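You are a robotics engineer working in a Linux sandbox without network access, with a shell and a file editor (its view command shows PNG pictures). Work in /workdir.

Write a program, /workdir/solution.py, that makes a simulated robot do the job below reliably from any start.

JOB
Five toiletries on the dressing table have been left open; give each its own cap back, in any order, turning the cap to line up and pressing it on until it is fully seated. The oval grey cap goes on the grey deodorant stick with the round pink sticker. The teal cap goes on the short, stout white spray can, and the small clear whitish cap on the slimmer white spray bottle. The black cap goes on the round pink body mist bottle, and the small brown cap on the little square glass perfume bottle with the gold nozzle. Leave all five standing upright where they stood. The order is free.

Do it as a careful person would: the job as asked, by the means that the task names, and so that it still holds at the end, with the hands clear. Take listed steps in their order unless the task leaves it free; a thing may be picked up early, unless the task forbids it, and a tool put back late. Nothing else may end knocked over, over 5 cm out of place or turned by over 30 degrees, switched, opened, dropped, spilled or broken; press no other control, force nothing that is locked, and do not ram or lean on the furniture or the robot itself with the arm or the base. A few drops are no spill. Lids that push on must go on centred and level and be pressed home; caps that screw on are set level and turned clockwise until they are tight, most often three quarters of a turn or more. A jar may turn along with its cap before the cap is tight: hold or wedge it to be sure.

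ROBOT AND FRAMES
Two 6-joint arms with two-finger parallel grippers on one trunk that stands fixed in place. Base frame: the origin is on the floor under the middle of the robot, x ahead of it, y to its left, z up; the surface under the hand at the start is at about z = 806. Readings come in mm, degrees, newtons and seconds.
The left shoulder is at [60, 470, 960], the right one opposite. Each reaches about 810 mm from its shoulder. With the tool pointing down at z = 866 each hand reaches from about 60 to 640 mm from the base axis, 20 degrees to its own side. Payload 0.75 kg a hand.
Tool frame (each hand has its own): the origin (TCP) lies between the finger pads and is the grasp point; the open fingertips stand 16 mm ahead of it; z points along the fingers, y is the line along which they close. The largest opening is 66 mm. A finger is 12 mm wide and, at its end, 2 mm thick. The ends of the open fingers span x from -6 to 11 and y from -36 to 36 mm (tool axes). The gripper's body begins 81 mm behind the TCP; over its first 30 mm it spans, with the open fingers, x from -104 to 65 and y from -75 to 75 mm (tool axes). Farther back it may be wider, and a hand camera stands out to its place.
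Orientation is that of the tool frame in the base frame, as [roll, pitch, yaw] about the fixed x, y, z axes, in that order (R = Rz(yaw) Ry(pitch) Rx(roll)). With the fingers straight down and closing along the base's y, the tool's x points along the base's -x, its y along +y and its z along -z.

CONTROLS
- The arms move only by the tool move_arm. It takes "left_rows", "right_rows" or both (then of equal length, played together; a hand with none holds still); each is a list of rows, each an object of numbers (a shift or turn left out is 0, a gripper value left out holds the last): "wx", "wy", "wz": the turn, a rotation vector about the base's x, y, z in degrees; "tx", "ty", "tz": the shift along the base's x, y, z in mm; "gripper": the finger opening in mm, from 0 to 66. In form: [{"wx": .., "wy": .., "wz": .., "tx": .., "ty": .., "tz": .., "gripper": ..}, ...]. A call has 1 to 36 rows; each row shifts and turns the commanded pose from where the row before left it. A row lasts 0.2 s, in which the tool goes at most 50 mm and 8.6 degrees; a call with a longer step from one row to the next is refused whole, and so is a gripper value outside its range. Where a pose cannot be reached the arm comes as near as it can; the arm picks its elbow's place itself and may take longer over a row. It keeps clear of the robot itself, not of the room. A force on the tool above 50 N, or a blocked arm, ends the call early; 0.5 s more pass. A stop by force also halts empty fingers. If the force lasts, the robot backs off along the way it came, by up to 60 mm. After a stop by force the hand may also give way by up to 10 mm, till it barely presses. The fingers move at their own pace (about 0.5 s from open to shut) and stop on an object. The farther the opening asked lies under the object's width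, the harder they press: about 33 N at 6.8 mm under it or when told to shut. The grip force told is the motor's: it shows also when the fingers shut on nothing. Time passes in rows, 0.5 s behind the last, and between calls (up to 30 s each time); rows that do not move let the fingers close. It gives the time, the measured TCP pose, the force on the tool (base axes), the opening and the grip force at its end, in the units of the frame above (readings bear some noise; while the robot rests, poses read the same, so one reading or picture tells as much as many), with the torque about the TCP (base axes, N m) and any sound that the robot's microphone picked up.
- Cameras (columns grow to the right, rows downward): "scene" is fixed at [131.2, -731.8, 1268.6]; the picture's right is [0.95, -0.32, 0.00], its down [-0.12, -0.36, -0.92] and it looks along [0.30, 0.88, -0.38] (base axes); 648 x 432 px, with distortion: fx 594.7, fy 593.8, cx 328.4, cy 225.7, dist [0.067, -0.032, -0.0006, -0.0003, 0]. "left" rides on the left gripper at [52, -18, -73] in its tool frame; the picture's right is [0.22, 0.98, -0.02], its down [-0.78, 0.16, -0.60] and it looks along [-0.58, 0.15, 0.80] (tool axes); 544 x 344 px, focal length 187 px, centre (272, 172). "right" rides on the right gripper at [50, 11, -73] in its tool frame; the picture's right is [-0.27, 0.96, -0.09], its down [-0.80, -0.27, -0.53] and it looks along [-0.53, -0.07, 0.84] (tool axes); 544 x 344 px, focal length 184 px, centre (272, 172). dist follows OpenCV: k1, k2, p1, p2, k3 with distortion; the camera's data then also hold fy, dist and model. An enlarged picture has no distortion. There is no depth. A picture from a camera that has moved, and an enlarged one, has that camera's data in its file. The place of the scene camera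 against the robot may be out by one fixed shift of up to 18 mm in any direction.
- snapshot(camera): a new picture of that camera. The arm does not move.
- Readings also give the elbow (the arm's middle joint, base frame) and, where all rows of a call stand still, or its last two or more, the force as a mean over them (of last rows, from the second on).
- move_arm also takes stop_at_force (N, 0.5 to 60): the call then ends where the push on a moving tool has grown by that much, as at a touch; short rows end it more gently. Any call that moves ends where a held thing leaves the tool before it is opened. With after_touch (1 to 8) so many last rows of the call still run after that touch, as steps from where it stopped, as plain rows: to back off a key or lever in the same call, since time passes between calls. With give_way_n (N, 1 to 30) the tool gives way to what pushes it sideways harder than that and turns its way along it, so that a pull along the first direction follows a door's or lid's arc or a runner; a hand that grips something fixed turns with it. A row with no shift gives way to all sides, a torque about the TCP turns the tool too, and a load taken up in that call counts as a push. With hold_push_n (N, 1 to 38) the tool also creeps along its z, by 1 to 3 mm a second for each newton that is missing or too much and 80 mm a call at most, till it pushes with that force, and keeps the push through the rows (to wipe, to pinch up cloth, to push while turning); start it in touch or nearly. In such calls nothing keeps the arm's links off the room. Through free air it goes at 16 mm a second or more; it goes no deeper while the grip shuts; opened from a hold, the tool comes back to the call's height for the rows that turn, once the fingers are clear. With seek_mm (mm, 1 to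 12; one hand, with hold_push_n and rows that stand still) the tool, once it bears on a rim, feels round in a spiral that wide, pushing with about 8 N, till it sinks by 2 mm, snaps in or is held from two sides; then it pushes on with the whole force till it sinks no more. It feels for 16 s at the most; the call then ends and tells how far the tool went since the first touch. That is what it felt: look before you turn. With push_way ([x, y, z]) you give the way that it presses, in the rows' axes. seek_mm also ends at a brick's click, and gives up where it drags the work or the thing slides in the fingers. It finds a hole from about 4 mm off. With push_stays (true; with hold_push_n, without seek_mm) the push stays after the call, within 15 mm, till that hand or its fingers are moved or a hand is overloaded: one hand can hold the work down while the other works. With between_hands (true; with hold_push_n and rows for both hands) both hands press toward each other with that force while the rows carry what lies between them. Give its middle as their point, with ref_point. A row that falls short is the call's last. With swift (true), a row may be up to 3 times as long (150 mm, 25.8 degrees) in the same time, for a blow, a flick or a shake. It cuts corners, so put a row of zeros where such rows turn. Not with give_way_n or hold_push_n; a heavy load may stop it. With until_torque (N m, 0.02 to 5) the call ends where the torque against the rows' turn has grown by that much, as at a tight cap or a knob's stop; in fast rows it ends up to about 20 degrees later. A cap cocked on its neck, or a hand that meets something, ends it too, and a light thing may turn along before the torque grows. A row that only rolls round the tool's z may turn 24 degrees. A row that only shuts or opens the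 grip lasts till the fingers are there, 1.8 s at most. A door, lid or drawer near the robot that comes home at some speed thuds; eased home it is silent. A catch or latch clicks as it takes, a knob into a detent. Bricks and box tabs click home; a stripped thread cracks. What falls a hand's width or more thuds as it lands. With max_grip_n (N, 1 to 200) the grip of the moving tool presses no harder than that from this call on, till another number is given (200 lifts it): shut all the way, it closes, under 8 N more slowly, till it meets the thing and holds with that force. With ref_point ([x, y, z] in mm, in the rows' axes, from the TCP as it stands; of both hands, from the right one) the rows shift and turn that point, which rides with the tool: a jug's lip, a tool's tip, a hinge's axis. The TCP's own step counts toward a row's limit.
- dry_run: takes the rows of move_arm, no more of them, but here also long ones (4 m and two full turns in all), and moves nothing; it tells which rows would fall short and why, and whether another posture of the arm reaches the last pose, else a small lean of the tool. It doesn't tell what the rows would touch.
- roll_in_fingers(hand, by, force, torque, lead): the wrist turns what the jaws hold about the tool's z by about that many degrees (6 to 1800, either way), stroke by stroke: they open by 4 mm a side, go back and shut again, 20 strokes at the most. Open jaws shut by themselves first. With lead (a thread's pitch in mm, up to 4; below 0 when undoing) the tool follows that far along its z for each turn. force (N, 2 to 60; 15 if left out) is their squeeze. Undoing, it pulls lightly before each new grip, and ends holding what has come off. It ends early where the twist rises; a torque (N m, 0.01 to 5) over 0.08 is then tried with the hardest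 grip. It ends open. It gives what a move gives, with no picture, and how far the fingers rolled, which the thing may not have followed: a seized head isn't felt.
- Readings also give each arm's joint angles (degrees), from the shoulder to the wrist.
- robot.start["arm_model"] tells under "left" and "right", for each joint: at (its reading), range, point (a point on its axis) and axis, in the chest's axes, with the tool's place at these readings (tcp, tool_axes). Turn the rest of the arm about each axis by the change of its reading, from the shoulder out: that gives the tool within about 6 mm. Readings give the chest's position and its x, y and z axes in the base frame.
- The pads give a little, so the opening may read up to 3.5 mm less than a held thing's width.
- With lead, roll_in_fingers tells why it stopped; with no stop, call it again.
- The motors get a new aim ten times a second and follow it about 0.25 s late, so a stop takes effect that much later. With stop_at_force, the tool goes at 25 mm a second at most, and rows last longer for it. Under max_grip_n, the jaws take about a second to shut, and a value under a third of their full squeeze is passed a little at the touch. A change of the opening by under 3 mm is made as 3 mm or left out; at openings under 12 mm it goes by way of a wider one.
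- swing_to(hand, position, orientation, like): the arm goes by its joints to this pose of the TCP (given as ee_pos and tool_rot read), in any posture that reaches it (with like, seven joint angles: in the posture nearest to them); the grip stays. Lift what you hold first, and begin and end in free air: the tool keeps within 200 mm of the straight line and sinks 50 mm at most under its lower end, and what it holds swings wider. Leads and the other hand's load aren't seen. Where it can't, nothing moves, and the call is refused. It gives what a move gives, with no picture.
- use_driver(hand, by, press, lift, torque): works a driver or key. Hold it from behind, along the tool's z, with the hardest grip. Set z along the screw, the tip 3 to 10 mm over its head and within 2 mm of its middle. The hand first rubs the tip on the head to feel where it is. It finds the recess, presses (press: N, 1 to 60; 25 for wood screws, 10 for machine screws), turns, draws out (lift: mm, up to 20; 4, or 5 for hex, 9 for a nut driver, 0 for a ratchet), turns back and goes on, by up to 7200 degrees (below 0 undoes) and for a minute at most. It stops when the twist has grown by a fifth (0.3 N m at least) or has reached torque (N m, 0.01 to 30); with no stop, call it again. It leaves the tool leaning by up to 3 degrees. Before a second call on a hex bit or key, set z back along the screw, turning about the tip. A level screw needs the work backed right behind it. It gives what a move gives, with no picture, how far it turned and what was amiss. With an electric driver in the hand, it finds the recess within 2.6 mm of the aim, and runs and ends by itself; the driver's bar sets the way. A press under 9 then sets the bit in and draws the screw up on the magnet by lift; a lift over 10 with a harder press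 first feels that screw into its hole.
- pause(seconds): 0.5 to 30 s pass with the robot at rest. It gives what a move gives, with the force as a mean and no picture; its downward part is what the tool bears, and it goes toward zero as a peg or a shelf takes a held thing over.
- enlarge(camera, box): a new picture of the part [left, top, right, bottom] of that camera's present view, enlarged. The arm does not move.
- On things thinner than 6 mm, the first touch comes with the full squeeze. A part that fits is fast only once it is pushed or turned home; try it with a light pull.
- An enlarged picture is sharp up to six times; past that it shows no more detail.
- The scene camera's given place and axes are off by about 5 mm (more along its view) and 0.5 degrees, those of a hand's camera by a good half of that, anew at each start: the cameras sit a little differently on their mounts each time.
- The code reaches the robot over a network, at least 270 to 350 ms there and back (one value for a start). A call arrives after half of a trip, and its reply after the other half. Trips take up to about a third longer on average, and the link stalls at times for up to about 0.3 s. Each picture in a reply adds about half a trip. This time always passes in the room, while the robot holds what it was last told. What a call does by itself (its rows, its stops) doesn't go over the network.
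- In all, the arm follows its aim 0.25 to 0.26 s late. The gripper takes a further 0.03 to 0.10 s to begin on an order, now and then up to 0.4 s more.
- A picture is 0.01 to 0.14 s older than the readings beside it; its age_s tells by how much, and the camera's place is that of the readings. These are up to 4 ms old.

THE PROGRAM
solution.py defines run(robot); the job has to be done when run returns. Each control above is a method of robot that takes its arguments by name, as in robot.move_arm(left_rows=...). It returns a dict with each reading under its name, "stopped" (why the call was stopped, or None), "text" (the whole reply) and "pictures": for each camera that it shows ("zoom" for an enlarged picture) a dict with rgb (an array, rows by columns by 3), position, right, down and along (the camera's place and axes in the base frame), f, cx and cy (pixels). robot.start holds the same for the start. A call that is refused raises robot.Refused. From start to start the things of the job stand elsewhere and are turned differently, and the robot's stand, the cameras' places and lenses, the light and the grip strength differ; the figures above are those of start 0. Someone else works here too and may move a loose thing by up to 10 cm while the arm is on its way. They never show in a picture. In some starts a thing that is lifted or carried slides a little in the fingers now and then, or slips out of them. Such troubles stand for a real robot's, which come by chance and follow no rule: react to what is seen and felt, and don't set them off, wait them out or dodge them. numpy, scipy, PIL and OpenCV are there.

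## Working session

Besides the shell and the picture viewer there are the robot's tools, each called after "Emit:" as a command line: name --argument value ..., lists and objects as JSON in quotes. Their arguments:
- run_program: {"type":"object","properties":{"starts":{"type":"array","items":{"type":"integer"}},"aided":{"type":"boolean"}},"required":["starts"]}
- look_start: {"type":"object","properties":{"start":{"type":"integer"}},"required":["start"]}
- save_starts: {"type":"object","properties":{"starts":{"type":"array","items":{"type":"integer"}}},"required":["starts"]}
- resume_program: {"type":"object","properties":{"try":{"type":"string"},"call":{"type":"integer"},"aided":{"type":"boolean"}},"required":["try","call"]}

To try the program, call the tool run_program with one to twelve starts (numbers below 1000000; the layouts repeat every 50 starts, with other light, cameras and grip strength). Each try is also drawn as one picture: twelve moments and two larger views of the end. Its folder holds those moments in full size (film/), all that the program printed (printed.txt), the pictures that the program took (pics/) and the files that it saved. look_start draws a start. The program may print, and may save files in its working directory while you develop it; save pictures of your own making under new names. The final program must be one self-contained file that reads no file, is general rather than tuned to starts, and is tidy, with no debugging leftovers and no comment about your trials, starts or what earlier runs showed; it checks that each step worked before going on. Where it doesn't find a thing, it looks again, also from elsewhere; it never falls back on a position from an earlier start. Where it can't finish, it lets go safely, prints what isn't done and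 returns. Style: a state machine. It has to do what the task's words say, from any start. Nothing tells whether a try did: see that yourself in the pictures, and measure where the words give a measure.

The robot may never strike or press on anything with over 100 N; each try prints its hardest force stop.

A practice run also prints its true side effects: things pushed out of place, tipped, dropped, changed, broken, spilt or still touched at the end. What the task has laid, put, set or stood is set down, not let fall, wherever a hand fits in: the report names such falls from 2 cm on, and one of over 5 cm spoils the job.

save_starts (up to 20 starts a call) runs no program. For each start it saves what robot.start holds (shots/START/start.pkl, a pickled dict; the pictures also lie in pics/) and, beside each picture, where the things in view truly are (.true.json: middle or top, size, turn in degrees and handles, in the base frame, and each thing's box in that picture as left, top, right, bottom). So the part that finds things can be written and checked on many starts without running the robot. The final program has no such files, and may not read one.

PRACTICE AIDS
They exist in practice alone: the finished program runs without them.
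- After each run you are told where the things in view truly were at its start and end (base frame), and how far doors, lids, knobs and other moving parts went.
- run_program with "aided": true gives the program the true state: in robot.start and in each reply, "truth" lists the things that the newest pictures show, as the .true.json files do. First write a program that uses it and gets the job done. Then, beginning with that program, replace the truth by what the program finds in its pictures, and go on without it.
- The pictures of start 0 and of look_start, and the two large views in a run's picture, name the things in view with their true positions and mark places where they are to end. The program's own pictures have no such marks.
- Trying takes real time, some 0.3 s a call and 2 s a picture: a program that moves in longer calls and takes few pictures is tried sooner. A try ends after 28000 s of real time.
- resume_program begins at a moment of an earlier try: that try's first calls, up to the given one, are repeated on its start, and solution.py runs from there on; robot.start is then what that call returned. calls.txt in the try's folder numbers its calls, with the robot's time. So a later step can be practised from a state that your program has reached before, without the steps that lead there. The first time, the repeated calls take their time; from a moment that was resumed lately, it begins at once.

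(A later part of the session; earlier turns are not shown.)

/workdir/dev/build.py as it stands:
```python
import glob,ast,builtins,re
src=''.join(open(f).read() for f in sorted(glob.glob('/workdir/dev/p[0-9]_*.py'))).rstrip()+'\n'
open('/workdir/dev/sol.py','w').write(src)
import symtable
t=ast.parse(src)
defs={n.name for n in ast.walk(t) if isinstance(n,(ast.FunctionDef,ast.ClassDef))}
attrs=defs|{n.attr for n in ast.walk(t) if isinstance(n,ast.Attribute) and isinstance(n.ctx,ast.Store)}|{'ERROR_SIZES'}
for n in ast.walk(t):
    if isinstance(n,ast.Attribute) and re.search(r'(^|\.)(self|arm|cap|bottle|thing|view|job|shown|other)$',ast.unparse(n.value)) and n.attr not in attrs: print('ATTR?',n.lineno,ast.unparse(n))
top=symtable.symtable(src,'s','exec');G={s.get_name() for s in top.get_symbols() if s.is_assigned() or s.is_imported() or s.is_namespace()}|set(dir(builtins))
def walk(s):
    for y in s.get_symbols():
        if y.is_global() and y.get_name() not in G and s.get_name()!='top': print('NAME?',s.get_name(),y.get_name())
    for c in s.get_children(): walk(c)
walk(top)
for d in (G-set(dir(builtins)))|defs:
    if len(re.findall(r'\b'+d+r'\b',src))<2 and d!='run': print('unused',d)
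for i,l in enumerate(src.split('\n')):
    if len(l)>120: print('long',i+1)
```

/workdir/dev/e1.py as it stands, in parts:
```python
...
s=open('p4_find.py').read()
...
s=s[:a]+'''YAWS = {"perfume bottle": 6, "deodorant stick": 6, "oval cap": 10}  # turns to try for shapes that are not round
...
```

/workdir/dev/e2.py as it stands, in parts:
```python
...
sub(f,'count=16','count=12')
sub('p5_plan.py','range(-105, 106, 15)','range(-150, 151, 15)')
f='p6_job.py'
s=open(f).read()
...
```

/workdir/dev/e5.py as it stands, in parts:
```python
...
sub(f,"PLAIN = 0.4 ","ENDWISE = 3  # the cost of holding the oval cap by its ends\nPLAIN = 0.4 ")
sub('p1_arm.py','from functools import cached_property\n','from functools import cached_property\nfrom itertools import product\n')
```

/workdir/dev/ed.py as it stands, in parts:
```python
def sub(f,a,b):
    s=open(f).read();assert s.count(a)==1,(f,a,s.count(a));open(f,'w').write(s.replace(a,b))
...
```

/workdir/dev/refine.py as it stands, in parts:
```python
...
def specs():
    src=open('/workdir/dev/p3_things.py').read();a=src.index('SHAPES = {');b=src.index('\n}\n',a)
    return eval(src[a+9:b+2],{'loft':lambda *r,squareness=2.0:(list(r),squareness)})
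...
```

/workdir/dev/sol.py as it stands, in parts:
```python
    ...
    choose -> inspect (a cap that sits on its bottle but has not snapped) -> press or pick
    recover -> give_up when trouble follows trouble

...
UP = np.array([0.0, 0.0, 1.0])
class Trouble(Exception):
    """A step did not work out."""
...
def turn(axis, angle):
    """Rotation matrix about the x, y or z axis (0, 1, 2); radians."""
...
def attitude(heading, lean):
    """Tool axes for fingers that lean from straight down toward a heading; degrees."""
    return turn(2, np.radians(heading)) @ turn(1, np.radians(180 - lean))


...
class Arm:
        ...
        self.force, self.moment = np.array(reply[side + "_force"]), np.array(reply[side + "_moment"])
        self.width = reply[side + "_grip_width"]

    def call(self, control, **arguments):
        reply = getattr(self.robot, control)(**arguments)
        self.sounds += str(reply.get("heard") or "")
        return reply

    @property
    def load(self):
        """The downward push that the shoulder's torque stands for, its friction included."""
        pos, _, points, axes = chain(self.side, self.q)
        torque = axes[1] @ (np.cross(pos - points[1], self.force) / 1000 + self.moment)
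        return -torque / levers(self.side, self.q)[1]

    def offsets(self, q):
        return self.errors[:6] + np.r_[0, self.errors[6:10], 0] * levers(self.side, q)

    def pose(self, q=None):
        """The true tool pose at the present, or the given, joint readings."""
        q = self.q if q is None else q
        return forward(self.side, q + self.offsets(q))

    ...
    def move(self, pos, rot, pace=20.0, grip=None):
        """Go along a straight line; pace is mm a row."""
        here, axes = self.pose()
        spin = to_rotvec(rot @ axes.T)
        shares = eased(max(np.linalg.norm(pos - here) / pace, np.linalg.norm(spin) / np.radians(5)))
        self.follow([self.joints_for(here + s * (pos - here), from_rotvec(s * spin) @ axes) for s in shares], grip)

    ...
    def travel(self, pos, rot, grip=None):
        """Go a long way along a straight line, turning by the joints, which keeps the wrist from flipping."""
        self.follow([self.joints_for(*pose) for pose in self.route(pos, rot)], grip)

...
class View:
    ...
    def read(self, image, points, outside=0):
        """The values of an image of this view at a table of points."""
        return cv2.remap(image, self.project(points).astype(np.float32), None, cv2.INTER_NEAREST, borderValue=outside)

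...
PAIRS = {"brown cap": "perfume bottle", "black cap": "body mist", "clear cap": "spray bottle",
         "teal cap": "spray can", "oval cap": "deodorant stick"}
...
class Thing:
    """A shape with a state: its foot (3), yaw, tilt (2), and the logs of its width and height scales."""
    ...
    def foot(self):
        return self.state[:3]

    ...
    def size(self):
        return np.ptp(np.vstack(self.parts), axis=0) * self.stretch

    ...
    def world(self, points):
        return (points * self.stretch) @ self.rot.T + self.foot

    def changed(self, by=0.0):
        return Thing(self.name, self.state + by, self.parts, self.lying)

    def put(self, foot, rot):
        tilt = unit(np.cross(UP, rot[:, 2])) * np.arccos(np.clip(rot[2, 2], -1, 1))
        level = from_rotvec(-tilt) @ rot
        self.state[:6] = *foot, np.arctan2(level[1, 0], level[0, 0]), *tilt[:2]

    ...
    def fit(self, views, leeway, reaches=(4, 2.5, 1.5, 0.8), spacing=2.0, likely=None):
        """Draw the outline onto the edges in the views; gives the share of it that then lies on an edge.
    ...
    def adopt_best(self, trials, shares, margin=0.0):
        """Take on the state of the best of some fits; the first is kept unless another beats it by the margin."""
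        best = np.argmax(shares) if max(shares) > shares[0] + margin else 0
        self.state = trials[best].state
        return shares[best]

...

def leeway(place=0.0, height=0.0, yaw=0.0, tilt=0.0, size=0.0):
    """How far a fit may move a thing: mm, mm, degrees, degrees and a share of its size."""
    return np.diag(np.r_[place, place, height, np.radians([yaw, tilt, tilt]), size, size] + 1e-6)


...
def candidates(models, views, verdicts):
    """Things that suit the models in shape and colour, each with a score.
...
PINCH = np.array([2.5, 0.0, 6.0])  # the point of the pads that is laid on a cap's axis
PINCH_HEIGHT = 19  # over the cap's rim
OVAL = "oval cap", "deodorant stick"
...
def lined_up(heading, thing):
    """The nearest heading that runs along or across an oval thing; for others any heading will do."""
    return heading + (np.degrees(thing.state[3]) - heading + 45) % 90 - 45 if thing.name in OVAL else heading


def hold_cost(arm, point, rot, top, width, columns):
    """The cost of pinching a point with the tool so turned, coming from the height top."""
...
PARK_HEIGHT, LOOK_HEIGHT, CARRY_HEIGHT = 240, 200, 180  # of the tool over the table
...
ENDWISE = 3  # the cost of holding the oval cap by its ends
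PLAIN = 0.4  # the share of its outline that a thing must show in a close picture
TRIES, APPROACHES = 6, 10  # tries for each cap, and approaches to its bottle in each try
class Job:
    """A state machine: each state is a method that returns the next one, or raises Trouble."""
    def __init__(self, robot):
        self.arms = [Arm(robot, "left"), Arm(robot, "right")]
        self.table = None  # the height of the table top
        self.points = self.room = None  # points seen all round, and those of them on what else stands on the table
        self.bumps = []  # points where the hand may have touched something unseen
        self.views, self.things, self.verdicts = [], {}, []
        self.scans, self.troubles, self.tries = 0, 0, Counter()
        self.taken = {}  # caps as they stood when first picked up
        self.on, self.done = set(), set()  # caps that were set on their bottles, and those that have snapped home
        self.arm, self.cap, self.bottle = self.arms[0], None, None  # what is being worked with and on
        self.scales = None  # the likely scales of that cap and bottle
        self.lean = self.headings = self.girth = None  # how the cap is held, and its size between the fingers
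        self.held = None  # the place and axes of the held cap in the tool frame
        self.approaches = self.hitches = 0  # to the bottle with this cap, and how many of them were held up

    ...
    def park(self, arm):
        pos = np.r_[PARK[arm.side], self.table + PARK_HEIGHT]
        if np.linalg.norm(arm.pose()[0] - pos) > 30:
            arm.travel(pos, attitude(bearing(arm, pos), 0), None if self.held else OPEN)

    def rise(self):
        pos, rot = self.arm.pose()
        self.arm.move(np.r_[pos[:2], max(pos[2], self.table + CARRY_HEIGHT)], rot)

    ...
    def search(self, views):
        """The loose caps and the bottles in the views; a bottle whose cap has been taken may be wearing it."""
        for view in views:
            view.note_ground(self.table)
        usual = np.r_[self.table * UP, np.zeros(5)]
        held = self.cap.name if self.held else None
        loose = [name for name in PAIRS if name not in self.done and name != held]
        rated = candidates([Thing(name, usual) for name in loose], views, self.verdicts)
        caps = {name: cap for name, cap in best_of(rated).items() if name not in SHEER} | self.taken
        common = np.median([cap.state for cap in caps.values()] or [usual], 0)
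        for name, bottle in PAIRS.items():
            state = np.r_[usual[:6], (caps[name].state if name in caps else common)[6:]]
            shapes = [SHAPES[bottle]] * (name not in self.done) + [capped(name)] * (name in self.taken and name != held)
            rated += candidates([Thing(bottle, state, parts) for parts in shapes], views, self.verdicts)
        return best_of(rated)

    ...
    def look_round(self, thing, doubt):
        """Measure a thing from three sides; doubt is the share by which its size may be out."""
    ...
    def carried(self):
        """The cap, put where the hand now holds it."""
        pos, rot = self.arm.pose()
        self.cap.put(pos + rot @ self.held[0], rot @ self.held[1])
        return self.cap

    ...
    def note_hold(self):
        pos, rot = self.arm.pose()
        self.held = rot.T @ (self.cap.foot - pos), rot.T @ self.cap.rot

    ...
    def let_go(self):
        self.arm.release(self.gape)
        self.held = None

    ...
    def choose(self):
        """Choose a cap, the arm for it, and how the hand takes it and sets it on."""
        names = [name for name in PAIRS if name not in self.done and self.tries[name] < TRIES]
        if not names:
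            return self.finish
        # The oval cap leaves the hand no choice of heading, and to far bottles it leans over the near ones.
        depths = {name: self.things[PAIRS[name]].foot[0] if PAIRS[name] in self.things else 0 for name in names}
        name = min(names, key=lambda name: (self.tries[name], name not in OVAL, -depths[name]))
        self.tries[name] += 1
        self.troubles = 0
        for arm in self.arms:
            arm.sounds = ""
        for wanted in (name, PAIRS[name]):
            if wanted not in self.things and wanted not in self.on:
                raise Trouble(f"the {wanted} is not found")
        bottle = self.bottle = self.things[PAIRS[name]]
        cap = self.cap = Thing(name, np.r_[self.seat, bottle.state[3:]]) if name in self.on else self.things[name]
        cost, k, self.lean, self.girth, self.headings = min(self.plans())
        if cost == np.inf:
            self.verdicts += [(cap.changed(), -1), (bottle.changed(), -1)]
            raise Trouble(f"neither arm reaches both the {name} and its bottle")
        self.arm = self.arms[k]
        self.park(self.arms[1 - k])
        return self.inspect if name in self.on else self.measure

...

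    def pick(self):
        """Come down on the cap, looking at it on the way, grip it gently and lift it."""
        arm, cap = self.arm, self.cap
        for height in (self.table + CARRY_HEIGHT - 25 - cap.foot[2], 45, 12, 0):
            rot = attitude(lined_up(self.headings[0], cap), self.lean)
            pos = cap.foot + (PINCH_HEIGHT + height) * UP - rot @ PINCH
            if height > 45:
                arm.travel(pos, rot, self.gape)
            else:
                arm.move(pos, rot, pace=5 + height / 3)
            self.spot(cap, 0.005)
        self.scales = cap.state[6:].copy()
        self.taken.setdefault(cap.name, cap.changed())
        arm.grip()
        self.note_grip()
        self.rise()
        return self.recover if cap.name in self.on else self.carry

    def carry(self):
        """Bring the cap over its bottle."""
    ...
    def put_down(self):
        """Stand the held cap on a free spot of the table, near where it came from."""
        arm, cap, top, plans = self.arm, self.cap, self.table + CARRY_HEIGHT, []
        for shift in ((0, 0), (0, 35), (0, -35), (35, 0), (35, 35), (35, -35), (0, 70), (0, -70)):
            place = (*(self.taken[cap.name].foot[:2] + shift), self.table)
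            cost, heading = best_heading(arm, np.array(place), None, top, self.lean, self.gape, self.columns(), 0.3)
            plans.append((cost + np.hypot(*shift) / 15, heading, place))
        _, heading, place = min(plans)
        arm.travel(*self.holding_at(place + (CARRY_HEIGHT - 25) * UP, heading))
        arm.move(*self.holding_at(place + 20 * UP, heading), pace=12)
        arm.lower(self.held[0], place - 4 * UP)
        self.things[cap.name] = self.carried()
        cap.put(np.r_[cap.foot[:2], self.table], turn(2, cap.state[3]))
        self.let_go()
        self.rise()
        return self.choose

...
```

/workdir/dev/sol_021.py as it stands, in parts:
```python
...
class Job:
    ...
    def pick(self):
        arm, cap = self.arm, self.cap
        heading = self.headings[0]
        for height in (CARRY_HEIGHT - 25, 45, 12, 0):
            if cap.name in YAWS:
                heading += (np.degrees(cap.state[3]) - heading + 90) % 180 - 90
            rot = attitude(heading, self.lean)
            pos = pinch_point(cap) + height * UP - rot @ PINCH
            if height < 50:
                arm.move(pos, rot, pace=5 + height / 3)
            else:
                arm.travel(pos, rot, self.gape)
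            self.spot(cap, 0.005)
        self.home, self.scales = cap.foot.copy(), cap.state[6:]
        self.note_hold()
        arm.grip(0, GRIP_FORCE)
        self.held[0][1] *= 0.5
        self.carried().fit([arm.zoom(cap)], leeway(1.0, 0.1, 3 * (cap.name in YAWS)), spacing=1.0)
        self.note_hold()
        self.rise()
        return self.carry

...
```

```bash
cd /workdir/dev && python3 - <<'E'
from ed import *
f='p3_things.py'
sub(f,'''    @property
    def rot(self):''','''    @property
    def mouth(self):
        """The middle of a lying cap's open end."""
        return self.world(self.parts[-1].max(0) * [0, 1, 0.5])

    @property
    def rot(self):''')
sub(f,'''

def leeway(place''','''
    def find_mouth(self):
        """Turn a lying cap round if need be: its open end has a sharp rim and is dark inside."""
        trials = [self.changed(np.r_[0, 0, 0, yaw, np.zeros(4)]) for yaw in (0, np.pi)]
        shares = [trial.fit(self.views, leeway(2, 2, 4, 2, 0.02), (1, 0.6, 0.3, 0.2), 0.3) for trial in trials]
        light = [[view.read(view.smooth, trial.mouth[None, None]).mean() for view in self.views] for trial in trials]
        self.adopt_best(trials, shares - 0.08 * np.log(np.add(light, 8)).mean(1))
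        self.state[4:6] = 0


def leeway(place''')
f='p5_plan.py'
sub(f,'''    """The nearest heading that runs along or across an oval thing; for others any heading will do."""
    return heading + (np.degrees(thing.state[3]) - heading + 45) % 90 - 45 if thing.name in OVAL else heading
''','''    """The nearest heading that runs along or across an oval or lying thing; for others any heading will do."""
    if thing.name in OVAL or thing.lying:
        return heading + (np.degrees(thing.state[3]) - heading + 45) % 90 - 45
    return heading


def pinch_point(cap):
    """Where a cap is pinched; a lying one over its axis, which keeps slanting fingertips off the table."""
    if cap.lying:
        return cap.foot + cap.rot @ [0, -3.5, cap.size[2] / 2 + 5]
    return cap.foot + PINCH_HEIGHT * UP
''')
f='p6_job.py'
sub(f,'''PLAIN = 0.4''','''SLANTS = {-90: -40, 90: 45}  # headings against a lying cap's yaw, and the lean from which each can stand it up
RELAY, CRAMPED = 10, 55  # the cost of having to lay a cap down anew, and the most that a hold on it may cost
PLAIN = 0.4''')
sub(f,'''        self.held = None  # the place''','''        self.slant = None  # the lean that is wanted for a lying cap
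        self.held = None  # the place''')
sub(f,'''    def rise(self):''','''    def use(self, k):
        self.arm = self.arms[k]
        self.park(self.arms[1 - k])

    def rise(self):''')
sub(f,'''        self.arm = self.arms[k]
        self.park(self.arms[1 - k])
        return self.inspect''','''        self.use(k)
        return self.inspect''')
sub(f,'''        """The loose caps and the bottles in the views; a bottle whose cap has been taken may be wearing it."""
''','''        """The loose caps and the bottles in the views; a cap that has been tried may be on its bottle or its side."""
''')
sub(f,'''            rated += candidates([Thing(bottle, state, parts) for parts in shapes], views, self.verdicts)
''','''            fallen = [Thing(name, state, lying=True)] * (name in loose and name in self.tries)
            rated += candidates([Thing(bottle, state, parts) for parts in shapes] + fallen, views, self.verdicts)
''')
sub(f,'''        cost, k, self.lean, self.girth, self.headings = min(self.plans())
''','''        if cap.lying:
            return self.examine
        cost, k, self.lean, self.girth, self.headings = min(self.plans())
''')
sub(f,'''    def pick(self):''','''    def examine(self):
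        """See how a fallen cap lies, and choose a hold along it: a slanting one, if there is room for that."""
        cap, top, plans = self.cap, self.table + CARRY_HEIGHT, []
        self.use(int(cap.foot[1] < 0))
        self.scales, self.girth = cap.state[6:].copy(), cap.size[0]
        self.look_round(cap, 0.01)
        cap.find_mouth()
        columns = self.columns(cap)
        for (k, arm), (sway, slant) in product(enumerate(self.arms), SLANTS.items()):
            heading = np.degrees(cap.state[3]) + sway
            for lean in (slant, -15, 0, 15, 30):
                cost = hold_cost(arm, pinch_point(cap), attitude(heading, lean), top, self.gape, columns)
                plans.append((cost + RELAY * (lean != slant), k, lean, slant, (heading, None)))
        cost, k, self.lean, self.slant, self.headings = min(plans)
        if cost > CRAMPED:
            raise Trouble(f"there is no room to take the fallen {cap.name}")
        self.use(k)
        return self.pick

    def pick(self):''')
sub(f,"pos = cap.foot + (PINCH_HEIGHT + height) * UP - rot @ PINCH","pos = pinch_point(cap) + height * UP - rot @ PINCH")
sub(f,'''        return self.recover if cap.name in self.on else self.carry
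''','''        if cap.lying:
            return self.upend
        return self.recover if cap.name in self.on else self.carry

    def upend(self):
        """From a slanting hold, a quarter turn stands a fallen cap up; from another, it is laid ready for one."""
        cap = self.carried()
        del self.things[cap.name]
        if self.lean == self.slant:
            self.cap, self.lean = Thing(cap.name, cap.state), self.lean - 90 * np.sign(self.lean)
            self.cap.put(cap.mouth, cap.rot @ turn(0, np.pi / 2))
            self.note_hold()
        else:
            self.lean = self.slant
        return self.put_down
''')
sub(f,'"""Stand the held cap on a free spot','"""Put the held cap on a free spot')
sub('p1_arm.py','''    recover -> give_up when''','''    choose -> examine (a cap that has fallen on its side) -> pick -> upend -> put_down
    recover -> give_up when''')
E
python3 build.py
cat > xtop2.py <<'E'
"""test of the stand-up recovery: the first pick of some caps ends with the cap laid on its side"""
import sys; sys.path.insert(0,'/workdir/dev')
import wrap,sol,numpy as np
from sol import *
def run(robot,share=3):
    rng=np.random.default_rng(int(abs(robot.start['left_ee_pos'][0])*10))
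    todo=set(rng.permutation(list(PAIRS))[:share]);carry=Job.carry
    def c(s):
        if s.cap.name not in todo: return carry(s)
        todo.remove(s.cap.name);arm=s.arm;place=s.taken[s.cap.name].foot+[12,0,0];top=s.table+180;cols=s.columns(s.cap);best=None
        for _ in range(60):
            h=rng.uniform(0,360);rot=attitude(h,-40)
            if hold_cost(arm,place+28*UP,rot,top,s.gape,cols)<10: break
        else: return carry(s)
        p=place+28*UP-rot@PINCH
        arm.travel(np.r_[p[:2],top],rot);arm.move(p,rot);s.let_go();s.rise()
        raise Trouble(f'LAID {s.cap.name}')
    Job.carry=c
    wrap.run(robot)
E
cat > ../solution.py <<'E'
import sys; sys.path.insert(0,'/workdir/dev')
import xtop2
def run(robot): xtop2.run(robot)
E
cat smoke.py b.sh; ls -S ../runs/0[34]*/log.pkl | tail -3
```

```text
"""replay a log through wrap.run as far as the calls agree"""
import sys,os,pickle,cv2;sys.path.insert(0,'/workdir/dev')
import wrap
F=open('/workdir/runs/'+sys.argv[1]+'/log.pkl','rb')
def nxt():
    while True:
        e=pickle.load(F)
        if e[0]!='note': break
    for p in e[2].get('pictures',{}).values(): p['rgb']=cv2.imdecode(p.pop('png'),1)
    return e
class R:
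    start=nxt()[2];k=0
    class Refused(Exception): pass
    def __getattr__(s,n):
        def f(**kw):
            R.k+=1;e=nxt()
            if e[0]!=n: raise RuntimeError(f'diverged at {R.k}')
            return e[2]
        return f
os.makedirs('/tmp/smoke',exist_ok=True);os.chdir('/tmp/smoke');wrap.run(R())
#!/bin/bash
python3 /workdir/dev/brief.py "$@" | sed 's/press:snap //;s/ e\[.*//' | grep -v "RECOVER\|SCAN" | awk '/^0[0-9][0-9]_/{printf "\n%s:",$0;next}{gsub(/^ +/,"");printf " %s |",$0}' | sed 's/TRUTH//g;s/\.0//g'; echo
../runs/040_start2027/log.pkl
../runs/033_start1032/log.pkl
../runs/040_start2012/log.pkl
```

```bash
cd /workdir/dev && timeout 500 python3 smoke.py 040_start2012 2>&1 | tail -3; tail -5 /tmp/smoke/out.txt | cut -c1-200
```

```text
250 ['350116', '199708']
400 ['350116', '199740']
done 5 
#423 CONFIRM cpu81 brown cap right 10 [ 2.35 40.9 ] [39.43 28.52 91.51  3.86 49.65 -1.1 ]  0.8
   #425 catch confirm perfume bottle 0.84 d[ 0.53  0.21 -0.6 ] [0. 0.]
#425 CHOOSE cpu81 brown cap right 10 [ 2.35 40.9 ] [39.34 23.32 85.65  3.82 60.73 -0.94]  0.8
#425 FINISH cpu81 brown cap right 10 [ 2.35 40.9 ] [39.34 23.32 85.65  3.82 60.73 -0.94]  0.8
5 of 5 caps have snapped home.
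```

Emit:
run_program --starts '[200,202,205,211,213,216]' --aided true

```text
start 200: the program ran to its end; ended at 2454 s after 1167 calls; force stops 0; side effects: none; picture: runs/042_start200/film.png
truly, at the start (base frame, mm): deodorant stick middle [512.0, 294.0, 855.0], turned 144.0 degrees; dry shampoo can middle [467.0, 151.0, 851.0], turned 58.0 degrees; small face mist middle [366.0, 58.0, 853.0], turned 0.0 degrees; pink body mist middle [503.0, -70.0, 855.0], turned -138.0 degrees; square perfume bottle middle [490.0, -294.0, 845.0], turned 83.0 degrees; pink body mist cap middle [347.0, -113.0, 823.0], turned -64.0 degrees; square perfume bottle cap middle [324.0, -208.0, 821.0], turned -92.0 degrees; pink body mist spray button middle [503.0, -70.0, 912.0], slid to -0.0 (shut 0.0, open 4.0); small face mist spray button middle [366.0, 58.0, 908.0], slid to -0.0 (shut 0.0, open 4.0); square perfume bottle spray button middle [490.0, -294.0, 893.0], slid to -0.0 (shut 0.0, open 4.0); small face mist cap middle [347.0, -1.0, 821.0], turned -56.0 degrees; roll-on cap middle [582.0, -175.0, 893.0], turned -68.0 degrees; deodorant spray button middle [626.0, -127.0, 993.0], slid to -0.0 (shut 0.0, open 3.0); roll-on deodorant middle [582.0, -175.0, 855.0], turned -68.0 degrees; white deodorant can middle [626.0, -127.0, 893.0], turned -157.0 degrees; powder jar lid middle [629.0, -277.0, 937.0], turned -92.0 degrees
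truly, at the end (base frame, mm): deodorant stick middle [514.0, 293.0, 855.0], turned 144.0 degrees; dry shampoo can middle [467.0, 151.0, 851.0], turned 58.0 degrees; small face mist middle [364.0, 54.0, 853.0], turned 0.0 degrees; pink body mist middle [503.0, -69.0, 855.0], turned -138.0 degrees; square perfume bottle middle [490.0, -292.0, 845.0], turned 83.0 degrees; square perfume bottle cap middle [490.0, -292.0, 891.0], turned -78.0 degrees; speaker play button middle [508.0, 421.0, 849.0], slid to -0.0 (shut 0.0, open 2.0); speaker power button middle [507.0, 451.0, 849.0], slid to -0.0 (shut 0.0, open 2.0); deodorant stick cap middle [391.0, 256.0, 823.0], turned 57.0 degrees; no smoking sign middle [380.0, -489.0, 807.0], turned -97.0 degrees; charging cable plug middle [297.0, -523.0, 810.0], turned 103.0 degrees; mascara cap middle [534.0, -443.0, 886.0], turned -142.0 degrees; white charging cable middle [337.0, -545.0, 810.0]; portable radio speaker middle [534.0, 437.0, 827.0], turned -88.0 degrees; setting spray cap middle [612.0, -341.0, 1042.0], turned -134.0 degrees; no entry sign middle [401.0, -526.0, 808.0], turned -99.0 degrees
truly, parts that move: pink body mist spray button slides from 0 (shut) to 4 (open) mm: -0 at the start, -0 to -0 on the way, -0 at the end; small face mist spray button slides from 0 (shut) to 4 (open) mm: -0 at the start, -0 to -0 on the way, -0 at the end; square perfume bottle spray button slides from 0 (shut) to 4 (open) mm: -0 at the start, -0 to -0 on the way, -0 at the end; deodorant spray button slides from 0 (shut) to 3 (open) mm: -0 at the start, -0 to -0 on the way, -0 at the end; dry shampoo can spray button slides from 0 (shut) to 4 (open) mm: -0 at the start, -0 to -0 on the way, -0 at the end; speaker play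 button slides from 0 (shut) to 2 (open) mm: -0 at the start, -0 to -0 on the way, -0 at the end; speaker power button slides from 0 (shut) to 2 (open) mm: -0 at the start, -0 to -0 on the way, -0 at the end; drop-shaped perfume bottle spray button slides from 0 (shut) to 4 (open) mm: -0 at the start, -0 to -0 on the way, -0 at the end
done 4 {'oval cap': 6, 'black cap': 3, 'brown cap': 3, 'teal cap': 1, 'clear cap': 2}

start 202: the program ran to its end; ended at 1573 s after 798 calls; force stops 0; side effects: none; picture: runs/042_start202/film.png
truly, at the start (base frame, mm): deodorant stick middle [470.0, 234.0, 842.0], turned -84.0 degrees; dry shampoo can middle [556.0, 12.0, 835.0], turned 13.0 degrees; small face mist middle [514.0, -170.0, 838.0], turned -74.0 degrees; pink body mist middle [398.0, -70.0, 840.0], turned -100.0 degrees; square perfume bottle middle [439.0, -228.0, 828.0], turned 73.0 degrees; pink body mist spray button middle [398.0, -70.0, 897.0], slid to -0.0 (shut 0.0, open 4.0); dry shampoo can cap middle [352.0, 88.0, 809.0], turned -51.0 degrees; pink body mist cap middle [341.0, -137.0, 808.0], turned -52.0 degrees; deodorant stick cap middle [366.0, 170.0, 809.0], turned -80.0 degrees; square perfume bottle spray button middle [439.0, -228.0, 873.0], slid to -0.0 (shut 0.0, open 4.0); small face mist cap middle [342.0, -32.0, 806.0], turned -77.0 degrees; square perfume bottle cap middle [322.0, -224.0, 806.0], turned -86.0 degrees; small face mist spray button middle [514.0, -170.0, 893.0], slid to -0.0 (shut 0.0, open 4.0); dry shampoo can spray button middle [556.0, 12.0, 888.0], slid to -0.0 (shut 0.0, open 4.0); green mousse can cap middle [634.0, 36.0, 1005.0], turned -117.0 degrees; round perfume bottle cap middle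 [650.0, 171.0, 1009.0], turned -99.0 degrees
truly, at the end (base frame, mm): deodorant stick middle [470.0, 234.0, 842.0], turned -84.0 degrees; dry shampoo can middle [556.0, 12.0, 835.0], turned 13.0 degrees; small face mist middle [514.0, -169.0, 838.0], turned -75.0 degrees; pink body mist middle [398.0, -70.0, 840.0], turned -100.0 degrees; square perfume bottle middle [442.0, -225.0, 828.0], turned 73.0 degrees; square perfume bottle cap middle [442.0, -225.0, 872.0], turned -77.0 degrees; deodorant stick cap middle [470.0, 234.0, 884.0], turned -84.0 degrees; pink body mist cap middle [398.0, -70.0, 896.0], turned -35.0 degrees; mascara cap middle [514.0, -473.0, 873.0], turned -145.0 degrees; small face mist cap middle [514.0, -169.0, 890.0], turned 21.0 degrees; no smoking sign middle [360.0, -510.0, 792.0], turned -100.0 degrees; speaker power button middle [532.0, 406.0, 834.0], slid to -0.0 (shut 0.0, open 2.0); speaker play button middle [532.0, 377.0, 834.0], slid to -0.0 (shut 0.0, open 2.0); charging cable plug middle [277.0, -539.0, 795.0], turned 99.0 degrees; setting spray cap middle [595.0, -377.0, 1022.0], turned -137.0 degrees; white charging cable middle [312.0, -554.0, 795.0]
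truly, parts that move: pink body mist spray button slides from 0 (shut) to 4 (open) mm: -0 at the start, -0 to -0 on the way, -0 at the end; square perfume bottle spray button slides from 0 (shut) to 4 (open) mm: -0 at the start, -0 to -0 on the way, -0 at the end; small face mist spray button slides from 0 (shut) to 4 (open) mm: -0 at the start, -0 to -0 on the way, -0 at the end; dry shampoo can spray button slides from 0 (shut) to 4 (open) mm: -0 at the start, -0 to -0 on the way, -0 at the end; speaker play button slides from 0 (shut) to 2 (open) mm: -0 at the start, -0 to -0 on the way, -0 at the end; drop-shaped perfume bottle spray button slides from 0 (shut) to 4 (open) mm: -0 at the start, -0 to -0 on the way, -0 at the end; deodorant spray button slides from 0 (shut) to 3 (open) mm: -0 at the start, -0 to -0 on the way, -0 at the end; speaker power button slides from 0 (shut) to 2 (open) mm: -0 at the start, -0 to -0 on the way, -0 at the end
done 5 {'oval cap': 1, 'teal cap': 3, 'clear cap': 3, 'brown cap': 3, 'black cap': 1}

start 205: the program ran to its end; ended at 2020 s after 928 calls; force stops 0; side effects: none; picture: runs/042_start205/film.png
truly, at the start (base frame, mm): deodorant stick middle [555.0, 173.0, 835.0], turned -86.0 degrees; dry shampoo can middle [434.0, 196.0, 831.0], turned 124.0 degrees; small face mist middle [453.0, 66.0, 834.0], turned 58.0 degrees; pink body mist middle [453.0, -131.0, 836.0], turned -74.0 degrees; square perfume bottle middle [343.0, -257.0, 823.0], turned -165.0 degrees; dry shampoo can spray button middle [434.0, 196.0, 884.0], slid to -0.0 (shut 0.0, open 4.0); small face mist spray button middle [453.0, 66.0, 890.0], slid to -0.0 (shut 0.0, open 4.0); dry shampoo can cap middle [381.0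, 170.0, 806.0], turned -62.0 degrees; deodorant stick cap middle [352.0, 284.0, 804.0], turned -45.0 degrees; pink body mist spray button middle [453.0, -131.0, 893.0], slid to -0.0 (shut 0.0, open 4.0); square perfume bottle spray button middle [343.0, -257.0, 868.0], slid to -0.0 (shut 0.0, open 4.0); small face mist cap middle [367.0, 63.0, 803.0], turned -83.0 degrees; pink body mist cap middle [390.0, -46.0, 804.0], turned -70.0 degrees; square perfume bottle cap middle [383.0, -148.0, 802.0], turned -86.0 degrees; round perfume bottle cap middle [646.0, 312.0, 1003.0], turned -82.0 degrees; green mousse can cap middle [655.0, 167.0, 1000.0], turned -143.0 degrees
truly, at the end (base frame, mm): deodorant stick middle [555.0, 173.0, 835.0], turned -86.0 degrees; dry shampoo can middle [434.0, 196.0, 831.0], turned 124.0 degrees; small face mist middle [453.0, 66.0, 834.0], turned 58.0 degrees; pink body mist middle [453.0, -131.0, 836.0], turned -74.0 degrees; square perfume bottle middle [346.0, -255.0, 823.0], turned -165.0 degrees; square perfume bottle cap middle [346.0, -255.0, 867.0], turned -83.0 degrees; deodorant stick cap middle [345.0, 261.0, 804.0], turned 146.0 degrees; pink body mist cap middle [453.0, -131.0, 893.0], turned -54.0 degrees; charging cable plug middle [383.0, -452.0, 792.0], turned 108.0 degrees; dry shampoo can cap middle [434.0, 196.0, 885.0], turned -89.0 degrees; white charging cable middle [428.0, -458.0, 792.0]; no smoking sign middle [461.0, -411.0, 788.0], turned -92.0 degrees; charging cable plug middle [447.0, -497.0, 794.0], turned -99.0 degrees; portable radio speaker middle [527.0, 513.0, 808.0], turned -83.0 degrees; no entry sign middle [486.0, -445.0, 790.0], turned -94.0 degrees; lilac liner brush middle [607.0, 330.0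, 894.0], turned -171.0 degrees
truly, parts that move: dry shampoo can spray button slides from 0 (shut) to 4 (open) mm: -0 at the start, -0 to -0 on the way, -0 at the end; small face mist spray button slides from 0 (shut) to 4 (open) mm: -0 at the start, -0 to -0 on the way, -0 at the end; pink body mist spray button slides from 0 (shut) to 4 (open) mm: -0 at the start, -0 to -0 on the way, -0 at the end; square perfume bottle spray button slides from 0 (shut) to 4 (open) mm: -0 at the start, -0 to -0 on the way, -0 at the end; drop-shaped perfume bottle spray button slides from 0 (shut) to 4 (open) mm: -0 at the start, -0 to -0 on the way, -0 at the end; curler handle turns from 0 (shut) to 15 (open) degrees: -0 at the start, -0 to -0 on the way, -0 at the end; speaker play button slides from 0 (shut) to 2 (open) mm: -0 at the start, -0 to -0 on the way, -0 at the end; wide table drawer slides from 0 (shut) to 295 (open) mm: -0 at the start, -0 to -0 on the way, -0 at the end
done 4 {'oval cap': 6, 'clear cap': 3, 'black cap': 1, 'teal cap': 3, 'brown cap': 1}

start 211: the program ran to its end; ended at 1533 s after 767 calls; force stops 0; side effects: none; picture: runs/042_start211/film.png
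truly, at the start (base frame, mm): deodorant stick middle [445.0, 316.0, 865.0], turned 62.0 degrees; dry shampoo can middle [567.0, -6.0, 858.0], turned 132.0 degrees; small face mist middle [516.0, -164.0, 862.0], turned 171.0 degrees; pink body mist middle [498.0, -253.0, 864.0], turned 28.0 degrees; square perfume bottle middle [387.0, -264.0, 851.0], turned -109.0 degrees; square perfume bottle spray button middle [387.0, -264.0, 896.0], slid to -0.0 (shut 0.0, open 4.0); pink body mist cap middle [339.0, -125.0, 832.0], turned -154.0 degrees; dry shampoo can cap middle [375.0, 94.0, 832.0], turned -131.0 degrees; deodorant stick cap middle [381.0, 199.0, 832.0], turned -97.0 degrees; small face mist spray button middle [516.0, -164.0, 918.0], slid to -0.0 (shut 0.0, open 4.0); square perfume bottle cap middle [325.0, -232.0, 829.0], turned -94.0 degrees; pink body mist spray button middle [498.0, -253.0, 922.0], slid to -0.0 (shut 0.0, open 4.0); small face mist cap middle [347.0, -2.0, 830.0], turned -54.0 degrees; dry shampoo can spray button middle [567.0, -6.0, 911.0], slid to -0.0 (shut 0.0, open 4.0); roll-on cap middle [598.0, -195.0, 902.0], turned -151.0 degrees; green mousse can cap middle [644.0, 39.0, 1027.0], turned -76.0 degrees
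truly, at the end (base frame, mm): deodorant stick middle [445.0, 317.0, 865.0], turned 62.0 degrees; dry shampoo can middle [567.0, -6.0, 858.0], turned 132.0 degrees; small face mist middle [515.0, -163.0, 862.0], turned 172.0 degrees; pink body mist middle [498.0, -253.0, 864.0], turned 28.0 degrees; square perfume bottle middle [388.0, -263.0, 851.0], turned -109.0 degrees; square perfume bottle cap middle [388.0, -263.0, 895.0], turned -122.0 degrees; deodorant stick cap middle [445.0, 317.0, 908.0], turned -118.0 degrees; pink body mist cap middle [498.0, -253.0, 922.0], turned 99.0 degrees; mascara cap middle [511.0, -478.0, 893.0], turned -147.0 degrees; no smoking sign middle [353.0, -510.0, 815.0], turned -102.0 degrees; small face mist cap middle [515.0, -163.0, 915.0], turned -34.0 degrees; charging cable plug middle [268.0, -538.0, 819.0], turned 101.0 degrees; speaker power button middle [560.0, 419.0, 858.0], slid to -0.0 (shut 0.0, open 2.0); speaker play button middle [558.0, 389.0, 858.0], slid to -0.0 (shut 0.0, open 2.0); setting spray middle [593.0, -383.0, 980.0], turned -119.0 degrees; white charging cable middle [305.0, -567.0, 818.0]
truly, parts that move: square perfume bottle spray button slides from 0 (shut) to 4 (open) mm: -0 at the start, -0 to -0 on the way, -0 at the end; small face mist spray button slides from 0 (shut) to 4 (open) mm: -0 at the start, -0 to -0 on the way, -0 at the end; pink body mist spray button slides from 0 (shut) to 4 (open) mm: -0 at the start, -0 to -0 on the way, -0 at the end; dry shampoo can spray button slides from 0 (shut) to 4 (open) mm: -0 at the start, -0 to -0 on the way, -0 at the end; speaker play button slides from 0 (shut) to 2 (open) mm: -0 at the start, -0 to -0 on the way, -0 at the end; speaker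 power button slides from 0 (shut) to 2 (open) mm: -0 at the start, -0 to -0 on the way, -0 at the end; deodorant spray button slides from 0 (shut) to 3 (open) mm: -0 at the start, -0 to -0 on the way, -0 at the end; wide table drawer slides from 0 (shut) to 300 (open) mm: -0 at the start, -0 to -0 on the way, -0 at the end
done 5 {'oval cap': 2, 'teal cap': 1, 'clear cap': 1, 'black cap': 3, 'brown cap': 4}

start 213: the program ran to its end; ended at 1402 s after 706 calls; force stops 0; side effects: none; picture: runs/042_start213/film.png
truly, at the start (base frame, mm): deodorant stick middle [500.0, 212.0, 838.0], turned 15.0 degrees; dry shampoo can middle [479.0, 264.0, 832.0], turned -172.0 degrees; small face mist middle [389.0, 4.0, 835.0], turned 70.0 degrees; pink body mist middle [422.0, 83.0, 837.0], turned -60.0 degrees; square perfume bottle middle [329.0, -186.0, 827.0], turned 56.0 degrees; small face mist spray button middle [389.0, 4.0, 889.0], slid to -0.0 (shut 0.0, open 4.0); dry shampoo can spray button middle [479.0, 264.0, 883.0], slid to -0.0 (shut 0.0, open 4.0); pink body mist spray button middle [422.0, 83.0, 892.0], slid to -0.0 (shut 0.0, open 4.0); square perfume bottle spray button middle [329.0, -186.0, 875.0], slid to -0.0 (shut 0.0, open 4.0); pink body mist cap middle [325.0, -20.0, 806.0], turned -133.0 degrees; dry shampoo can cap middle [308.0, 174.0, 807.0], turned -129.0 degrees; deodorant stick cap middle [307.0, 287.0, 806.0], turned -114.0 degrees; square perfume bottle cap middle [340.0, -141.0, 805.0], turned -86.0 degrees; green mousse can cap middle [594.0, 175.0, 996.0], turned -118.0 degrees; round perfume bottle cap middle [588.0, 310.0, 1011.0], turned -89.0 degrees; small face mist cap middle [326.0, 57.0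, 804.0], turned -47.0 degrees
truly, at the end (base frame, mm): deodorant stick middle [500.0, 212.0, 838.0], turned 15.0 degrees; dry shampoo can middle [479.0, 264.0, 832.0], turned -172.0 degrees; small face mist middle [389.0, 4.0, 835.0], turned 70.0 degrees; pink body mist middle [423.0, 83.0, 837.0], turned -60.0 degrees; square perfume bottle middle [329.0, -185.0, 827.0], turned 57.0 degrees; square perfume bottle cap middle [329.0, -185.0, 873.0], turned 68.0 degrees; charging cable plug middle [337.0, -447.0, 794.0], turned 108.0 degrees; no smoking sign middle [413.0, -405.0, 790.0], turned -90.0 degrees; dry shampoo can cap middle [479.0, 264.0, 884.0], turned -5.0 degrees; white charging cable middle [380.0, -457.0, 793.0]; dry shampoo can spray button middle [479.0, 264.0, 883.0], slid to -0.0 (shut 0.0, open 4.0); portable radio speaker middle [462.0, 511.0, 810.0], turned -81.0 degrees; lilac liner brush middle [544.0, 331.0, 895.0], turned -169.0 degrees; no entry sign middle [438.0, -438.0, 792.0], turned -92.0 degrees; travel atomiser cap middle [589.0, 428.0, 977.0], turned -83.0 degrees; charging cable plug middle [400.0, -491.0, 795.0], turned -98.0 degrees
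truly, parts that move: small face mist spray button slides from 0 (shut) to 4 (open) mm: -0 at the start, -0 to -0 on the way, -0 at the end; dry shampoo can spray button slides from 0 (shut) to 4 (open) mm: -0 at the start, -0 to -0 on the way, -0 at the end; pink body mist spray button slides from 0 (shut) to 4 (open) mm: -0 at the start, -0 to -0 on the way, -0 at the end; square perfume bottle spray button slides from 0 (shut) to 4 (open) mm: -0 at the start, -0 to -0 on the way, -0 at the end; drop-shaped perfume bottle spray button slides from 0 (shut) to 4 (open) mm: -0 at the start, -0 to -0 on the way, -0 at the end; curler handle turns from 0 (shut) to 15 (open) degrees: -0 at the start, -0 to -0 on the way, -0 at the end; speaker play button slides from 0 (shut) to 2 (open) mm: -0 at the start, -0 to -0 on the way, -0 at the end
done 5 {'oval cap': 1, 'teal cap': 4, 'black cap': 1, 'clear cap': 3, 'brown cap': 1}

start 216: the program ran to its end; ended at 1622 s after 825 calls; force stops 0; side effects: none; picture: runs/042_start216/film.png
truly, at the start (base frame, mm): deodorant stick middle [342.0, 338.0, 860.0], turned -168.0 degrees; dry shampoo can middle [383.0, 206.0, 854.0], turned 59.0 degrees; small face mist middle [432.0, 31.0, 859.0], turned -96.0 degrees; pink body mist middle [502.0, 10.0, 861.0], turned 75.0 degrees; square perfume bottle middle [317.0, -225.0, 848.0], turned 35.0 degrees; dry shampoo can spray button middle [383.0, 206.0, 906.0], slid to -0.0 (shut 0.0, open 4.0); small face mist spray button middle [432.0, 31.0, 918.0], slid to -0.0 (shut 0.0, open 4.0); pink body mist cap middle [318.0, -33.0, 828.0], turned -85.0 degrees; square perfume bottle spray button middle [317.0, -225.0, 895.0], slid to -0.0 (shut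 0.0, open 4.0); square perfume bottle cap middle [307.0, -146.0, 825.0], turned -28.0 degrees; round perfume bottle cap middle [584.0, 296.0, 1032.0], turned -91.0 degrees; small face mist cap middle [315.0, 56.0, 826.0], turned -106.0 degrees; deodorant stick cap middle [300.0, 280.0, 828.0], turned -62.0 degrees; lilac liner brush middle [539.0, 319.0, 918.0], turned -171.0 degrees; pink body mist spray button middle [502.0, 10.0, 922.0], slid to -0.0 (shut 0.0, open 4.0); round perfume bottle middle [584.0, 296.0, 968.0], turned -91.0 degrees
truly, at the end (base frame, mm): deodorant stick middle [342.0, 338.0, 861.0], turned -168.0 degrees; dry shampoo can middle [382.0, 206.0, 854.0], turned 59.0 degrees; small face mist middle [432.0, 31.0, 859.0], turned -97.0 degrees; pink body mist middle [502.0, 10.0, 861.0], turned 75.0 degrees; square perfume bottle middle [318.0, -223.0, 848.0], turned 35.0 degrees; deodorant stick cap middle [342.0, 338.0, 903.0], turned -167.0 degrees; square perfume bottle cap middle [318.0, -223.0, 893.0], turned 54.0 degrees; dry shampoo can cap middle [382.0, 206.0, 907.0], turned -19.0 degrees; charging cable plug middle [307.0, -467.0, 815.0], turned 111.0 degrees; portable radio speaker middle [461.0, 504.0, 831.0], turned -83.0 degrees; no smoking sign middle [386.0, -425.0, 811.0], turned -92.0 degrees; lilac liner brush middle [539.0, 319.0, 918.0], turned -171.0 degrees; travel atomiser cap middle [588.0, 416.0, 999.0], turned -85.0 degrees; mascara cap middle [535.0, -368.0, 890.0], turned -137.0 degrees; white charging cable middle [349.0, -490.0, 814.0]; travel atomiser middle [588.0, 416.0, 953.0], turned -85.0 degrees
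truly, parts that move: dry shampoo can spray button slides from 0 (shut) to 4 (open) mm: -0 at the start, -0 to -0 on the way, -0 at the end; small face mist spray button slides from 0 (shut) to 4 (open) mm: -0 at the start, -0 to -0 on the way, -0 at the end; square perfume bottle spray button slides from 0 (shut) to 4 (open) mm: -0 at the start, -0 to -0 on the way, -0 at the end; pink body mist spray button slides from 0 (shut) to 4 (open) mm: -0 at the start, -0 to -0 on the way, -0 at the end; drop-shaped perfume bottle spray button slides from 0 (shut) to 4 (open) mm: -0 at the start, -0 to -0 on the way, -0 at the end; curler handle turns from 0 (shut) to 15 (open) degrees: -0 at the start, -0 to -0 on the way, -0 at the end; speaker play button slides from 0 (shut) to 2 (open) mm: -0 at the start, -0 to -0 on the way, -0 at the end; peach perfume bottle spray button slides from 0 (shut) to 4 (open) mm: -0 at the start, -0 to -0 on the way, -0 at the end
done 5 {'oval cap': 3, 'black cap': 4, 'clear cap': 1, 'teal cap': 4, 'brown cap': 1}
```

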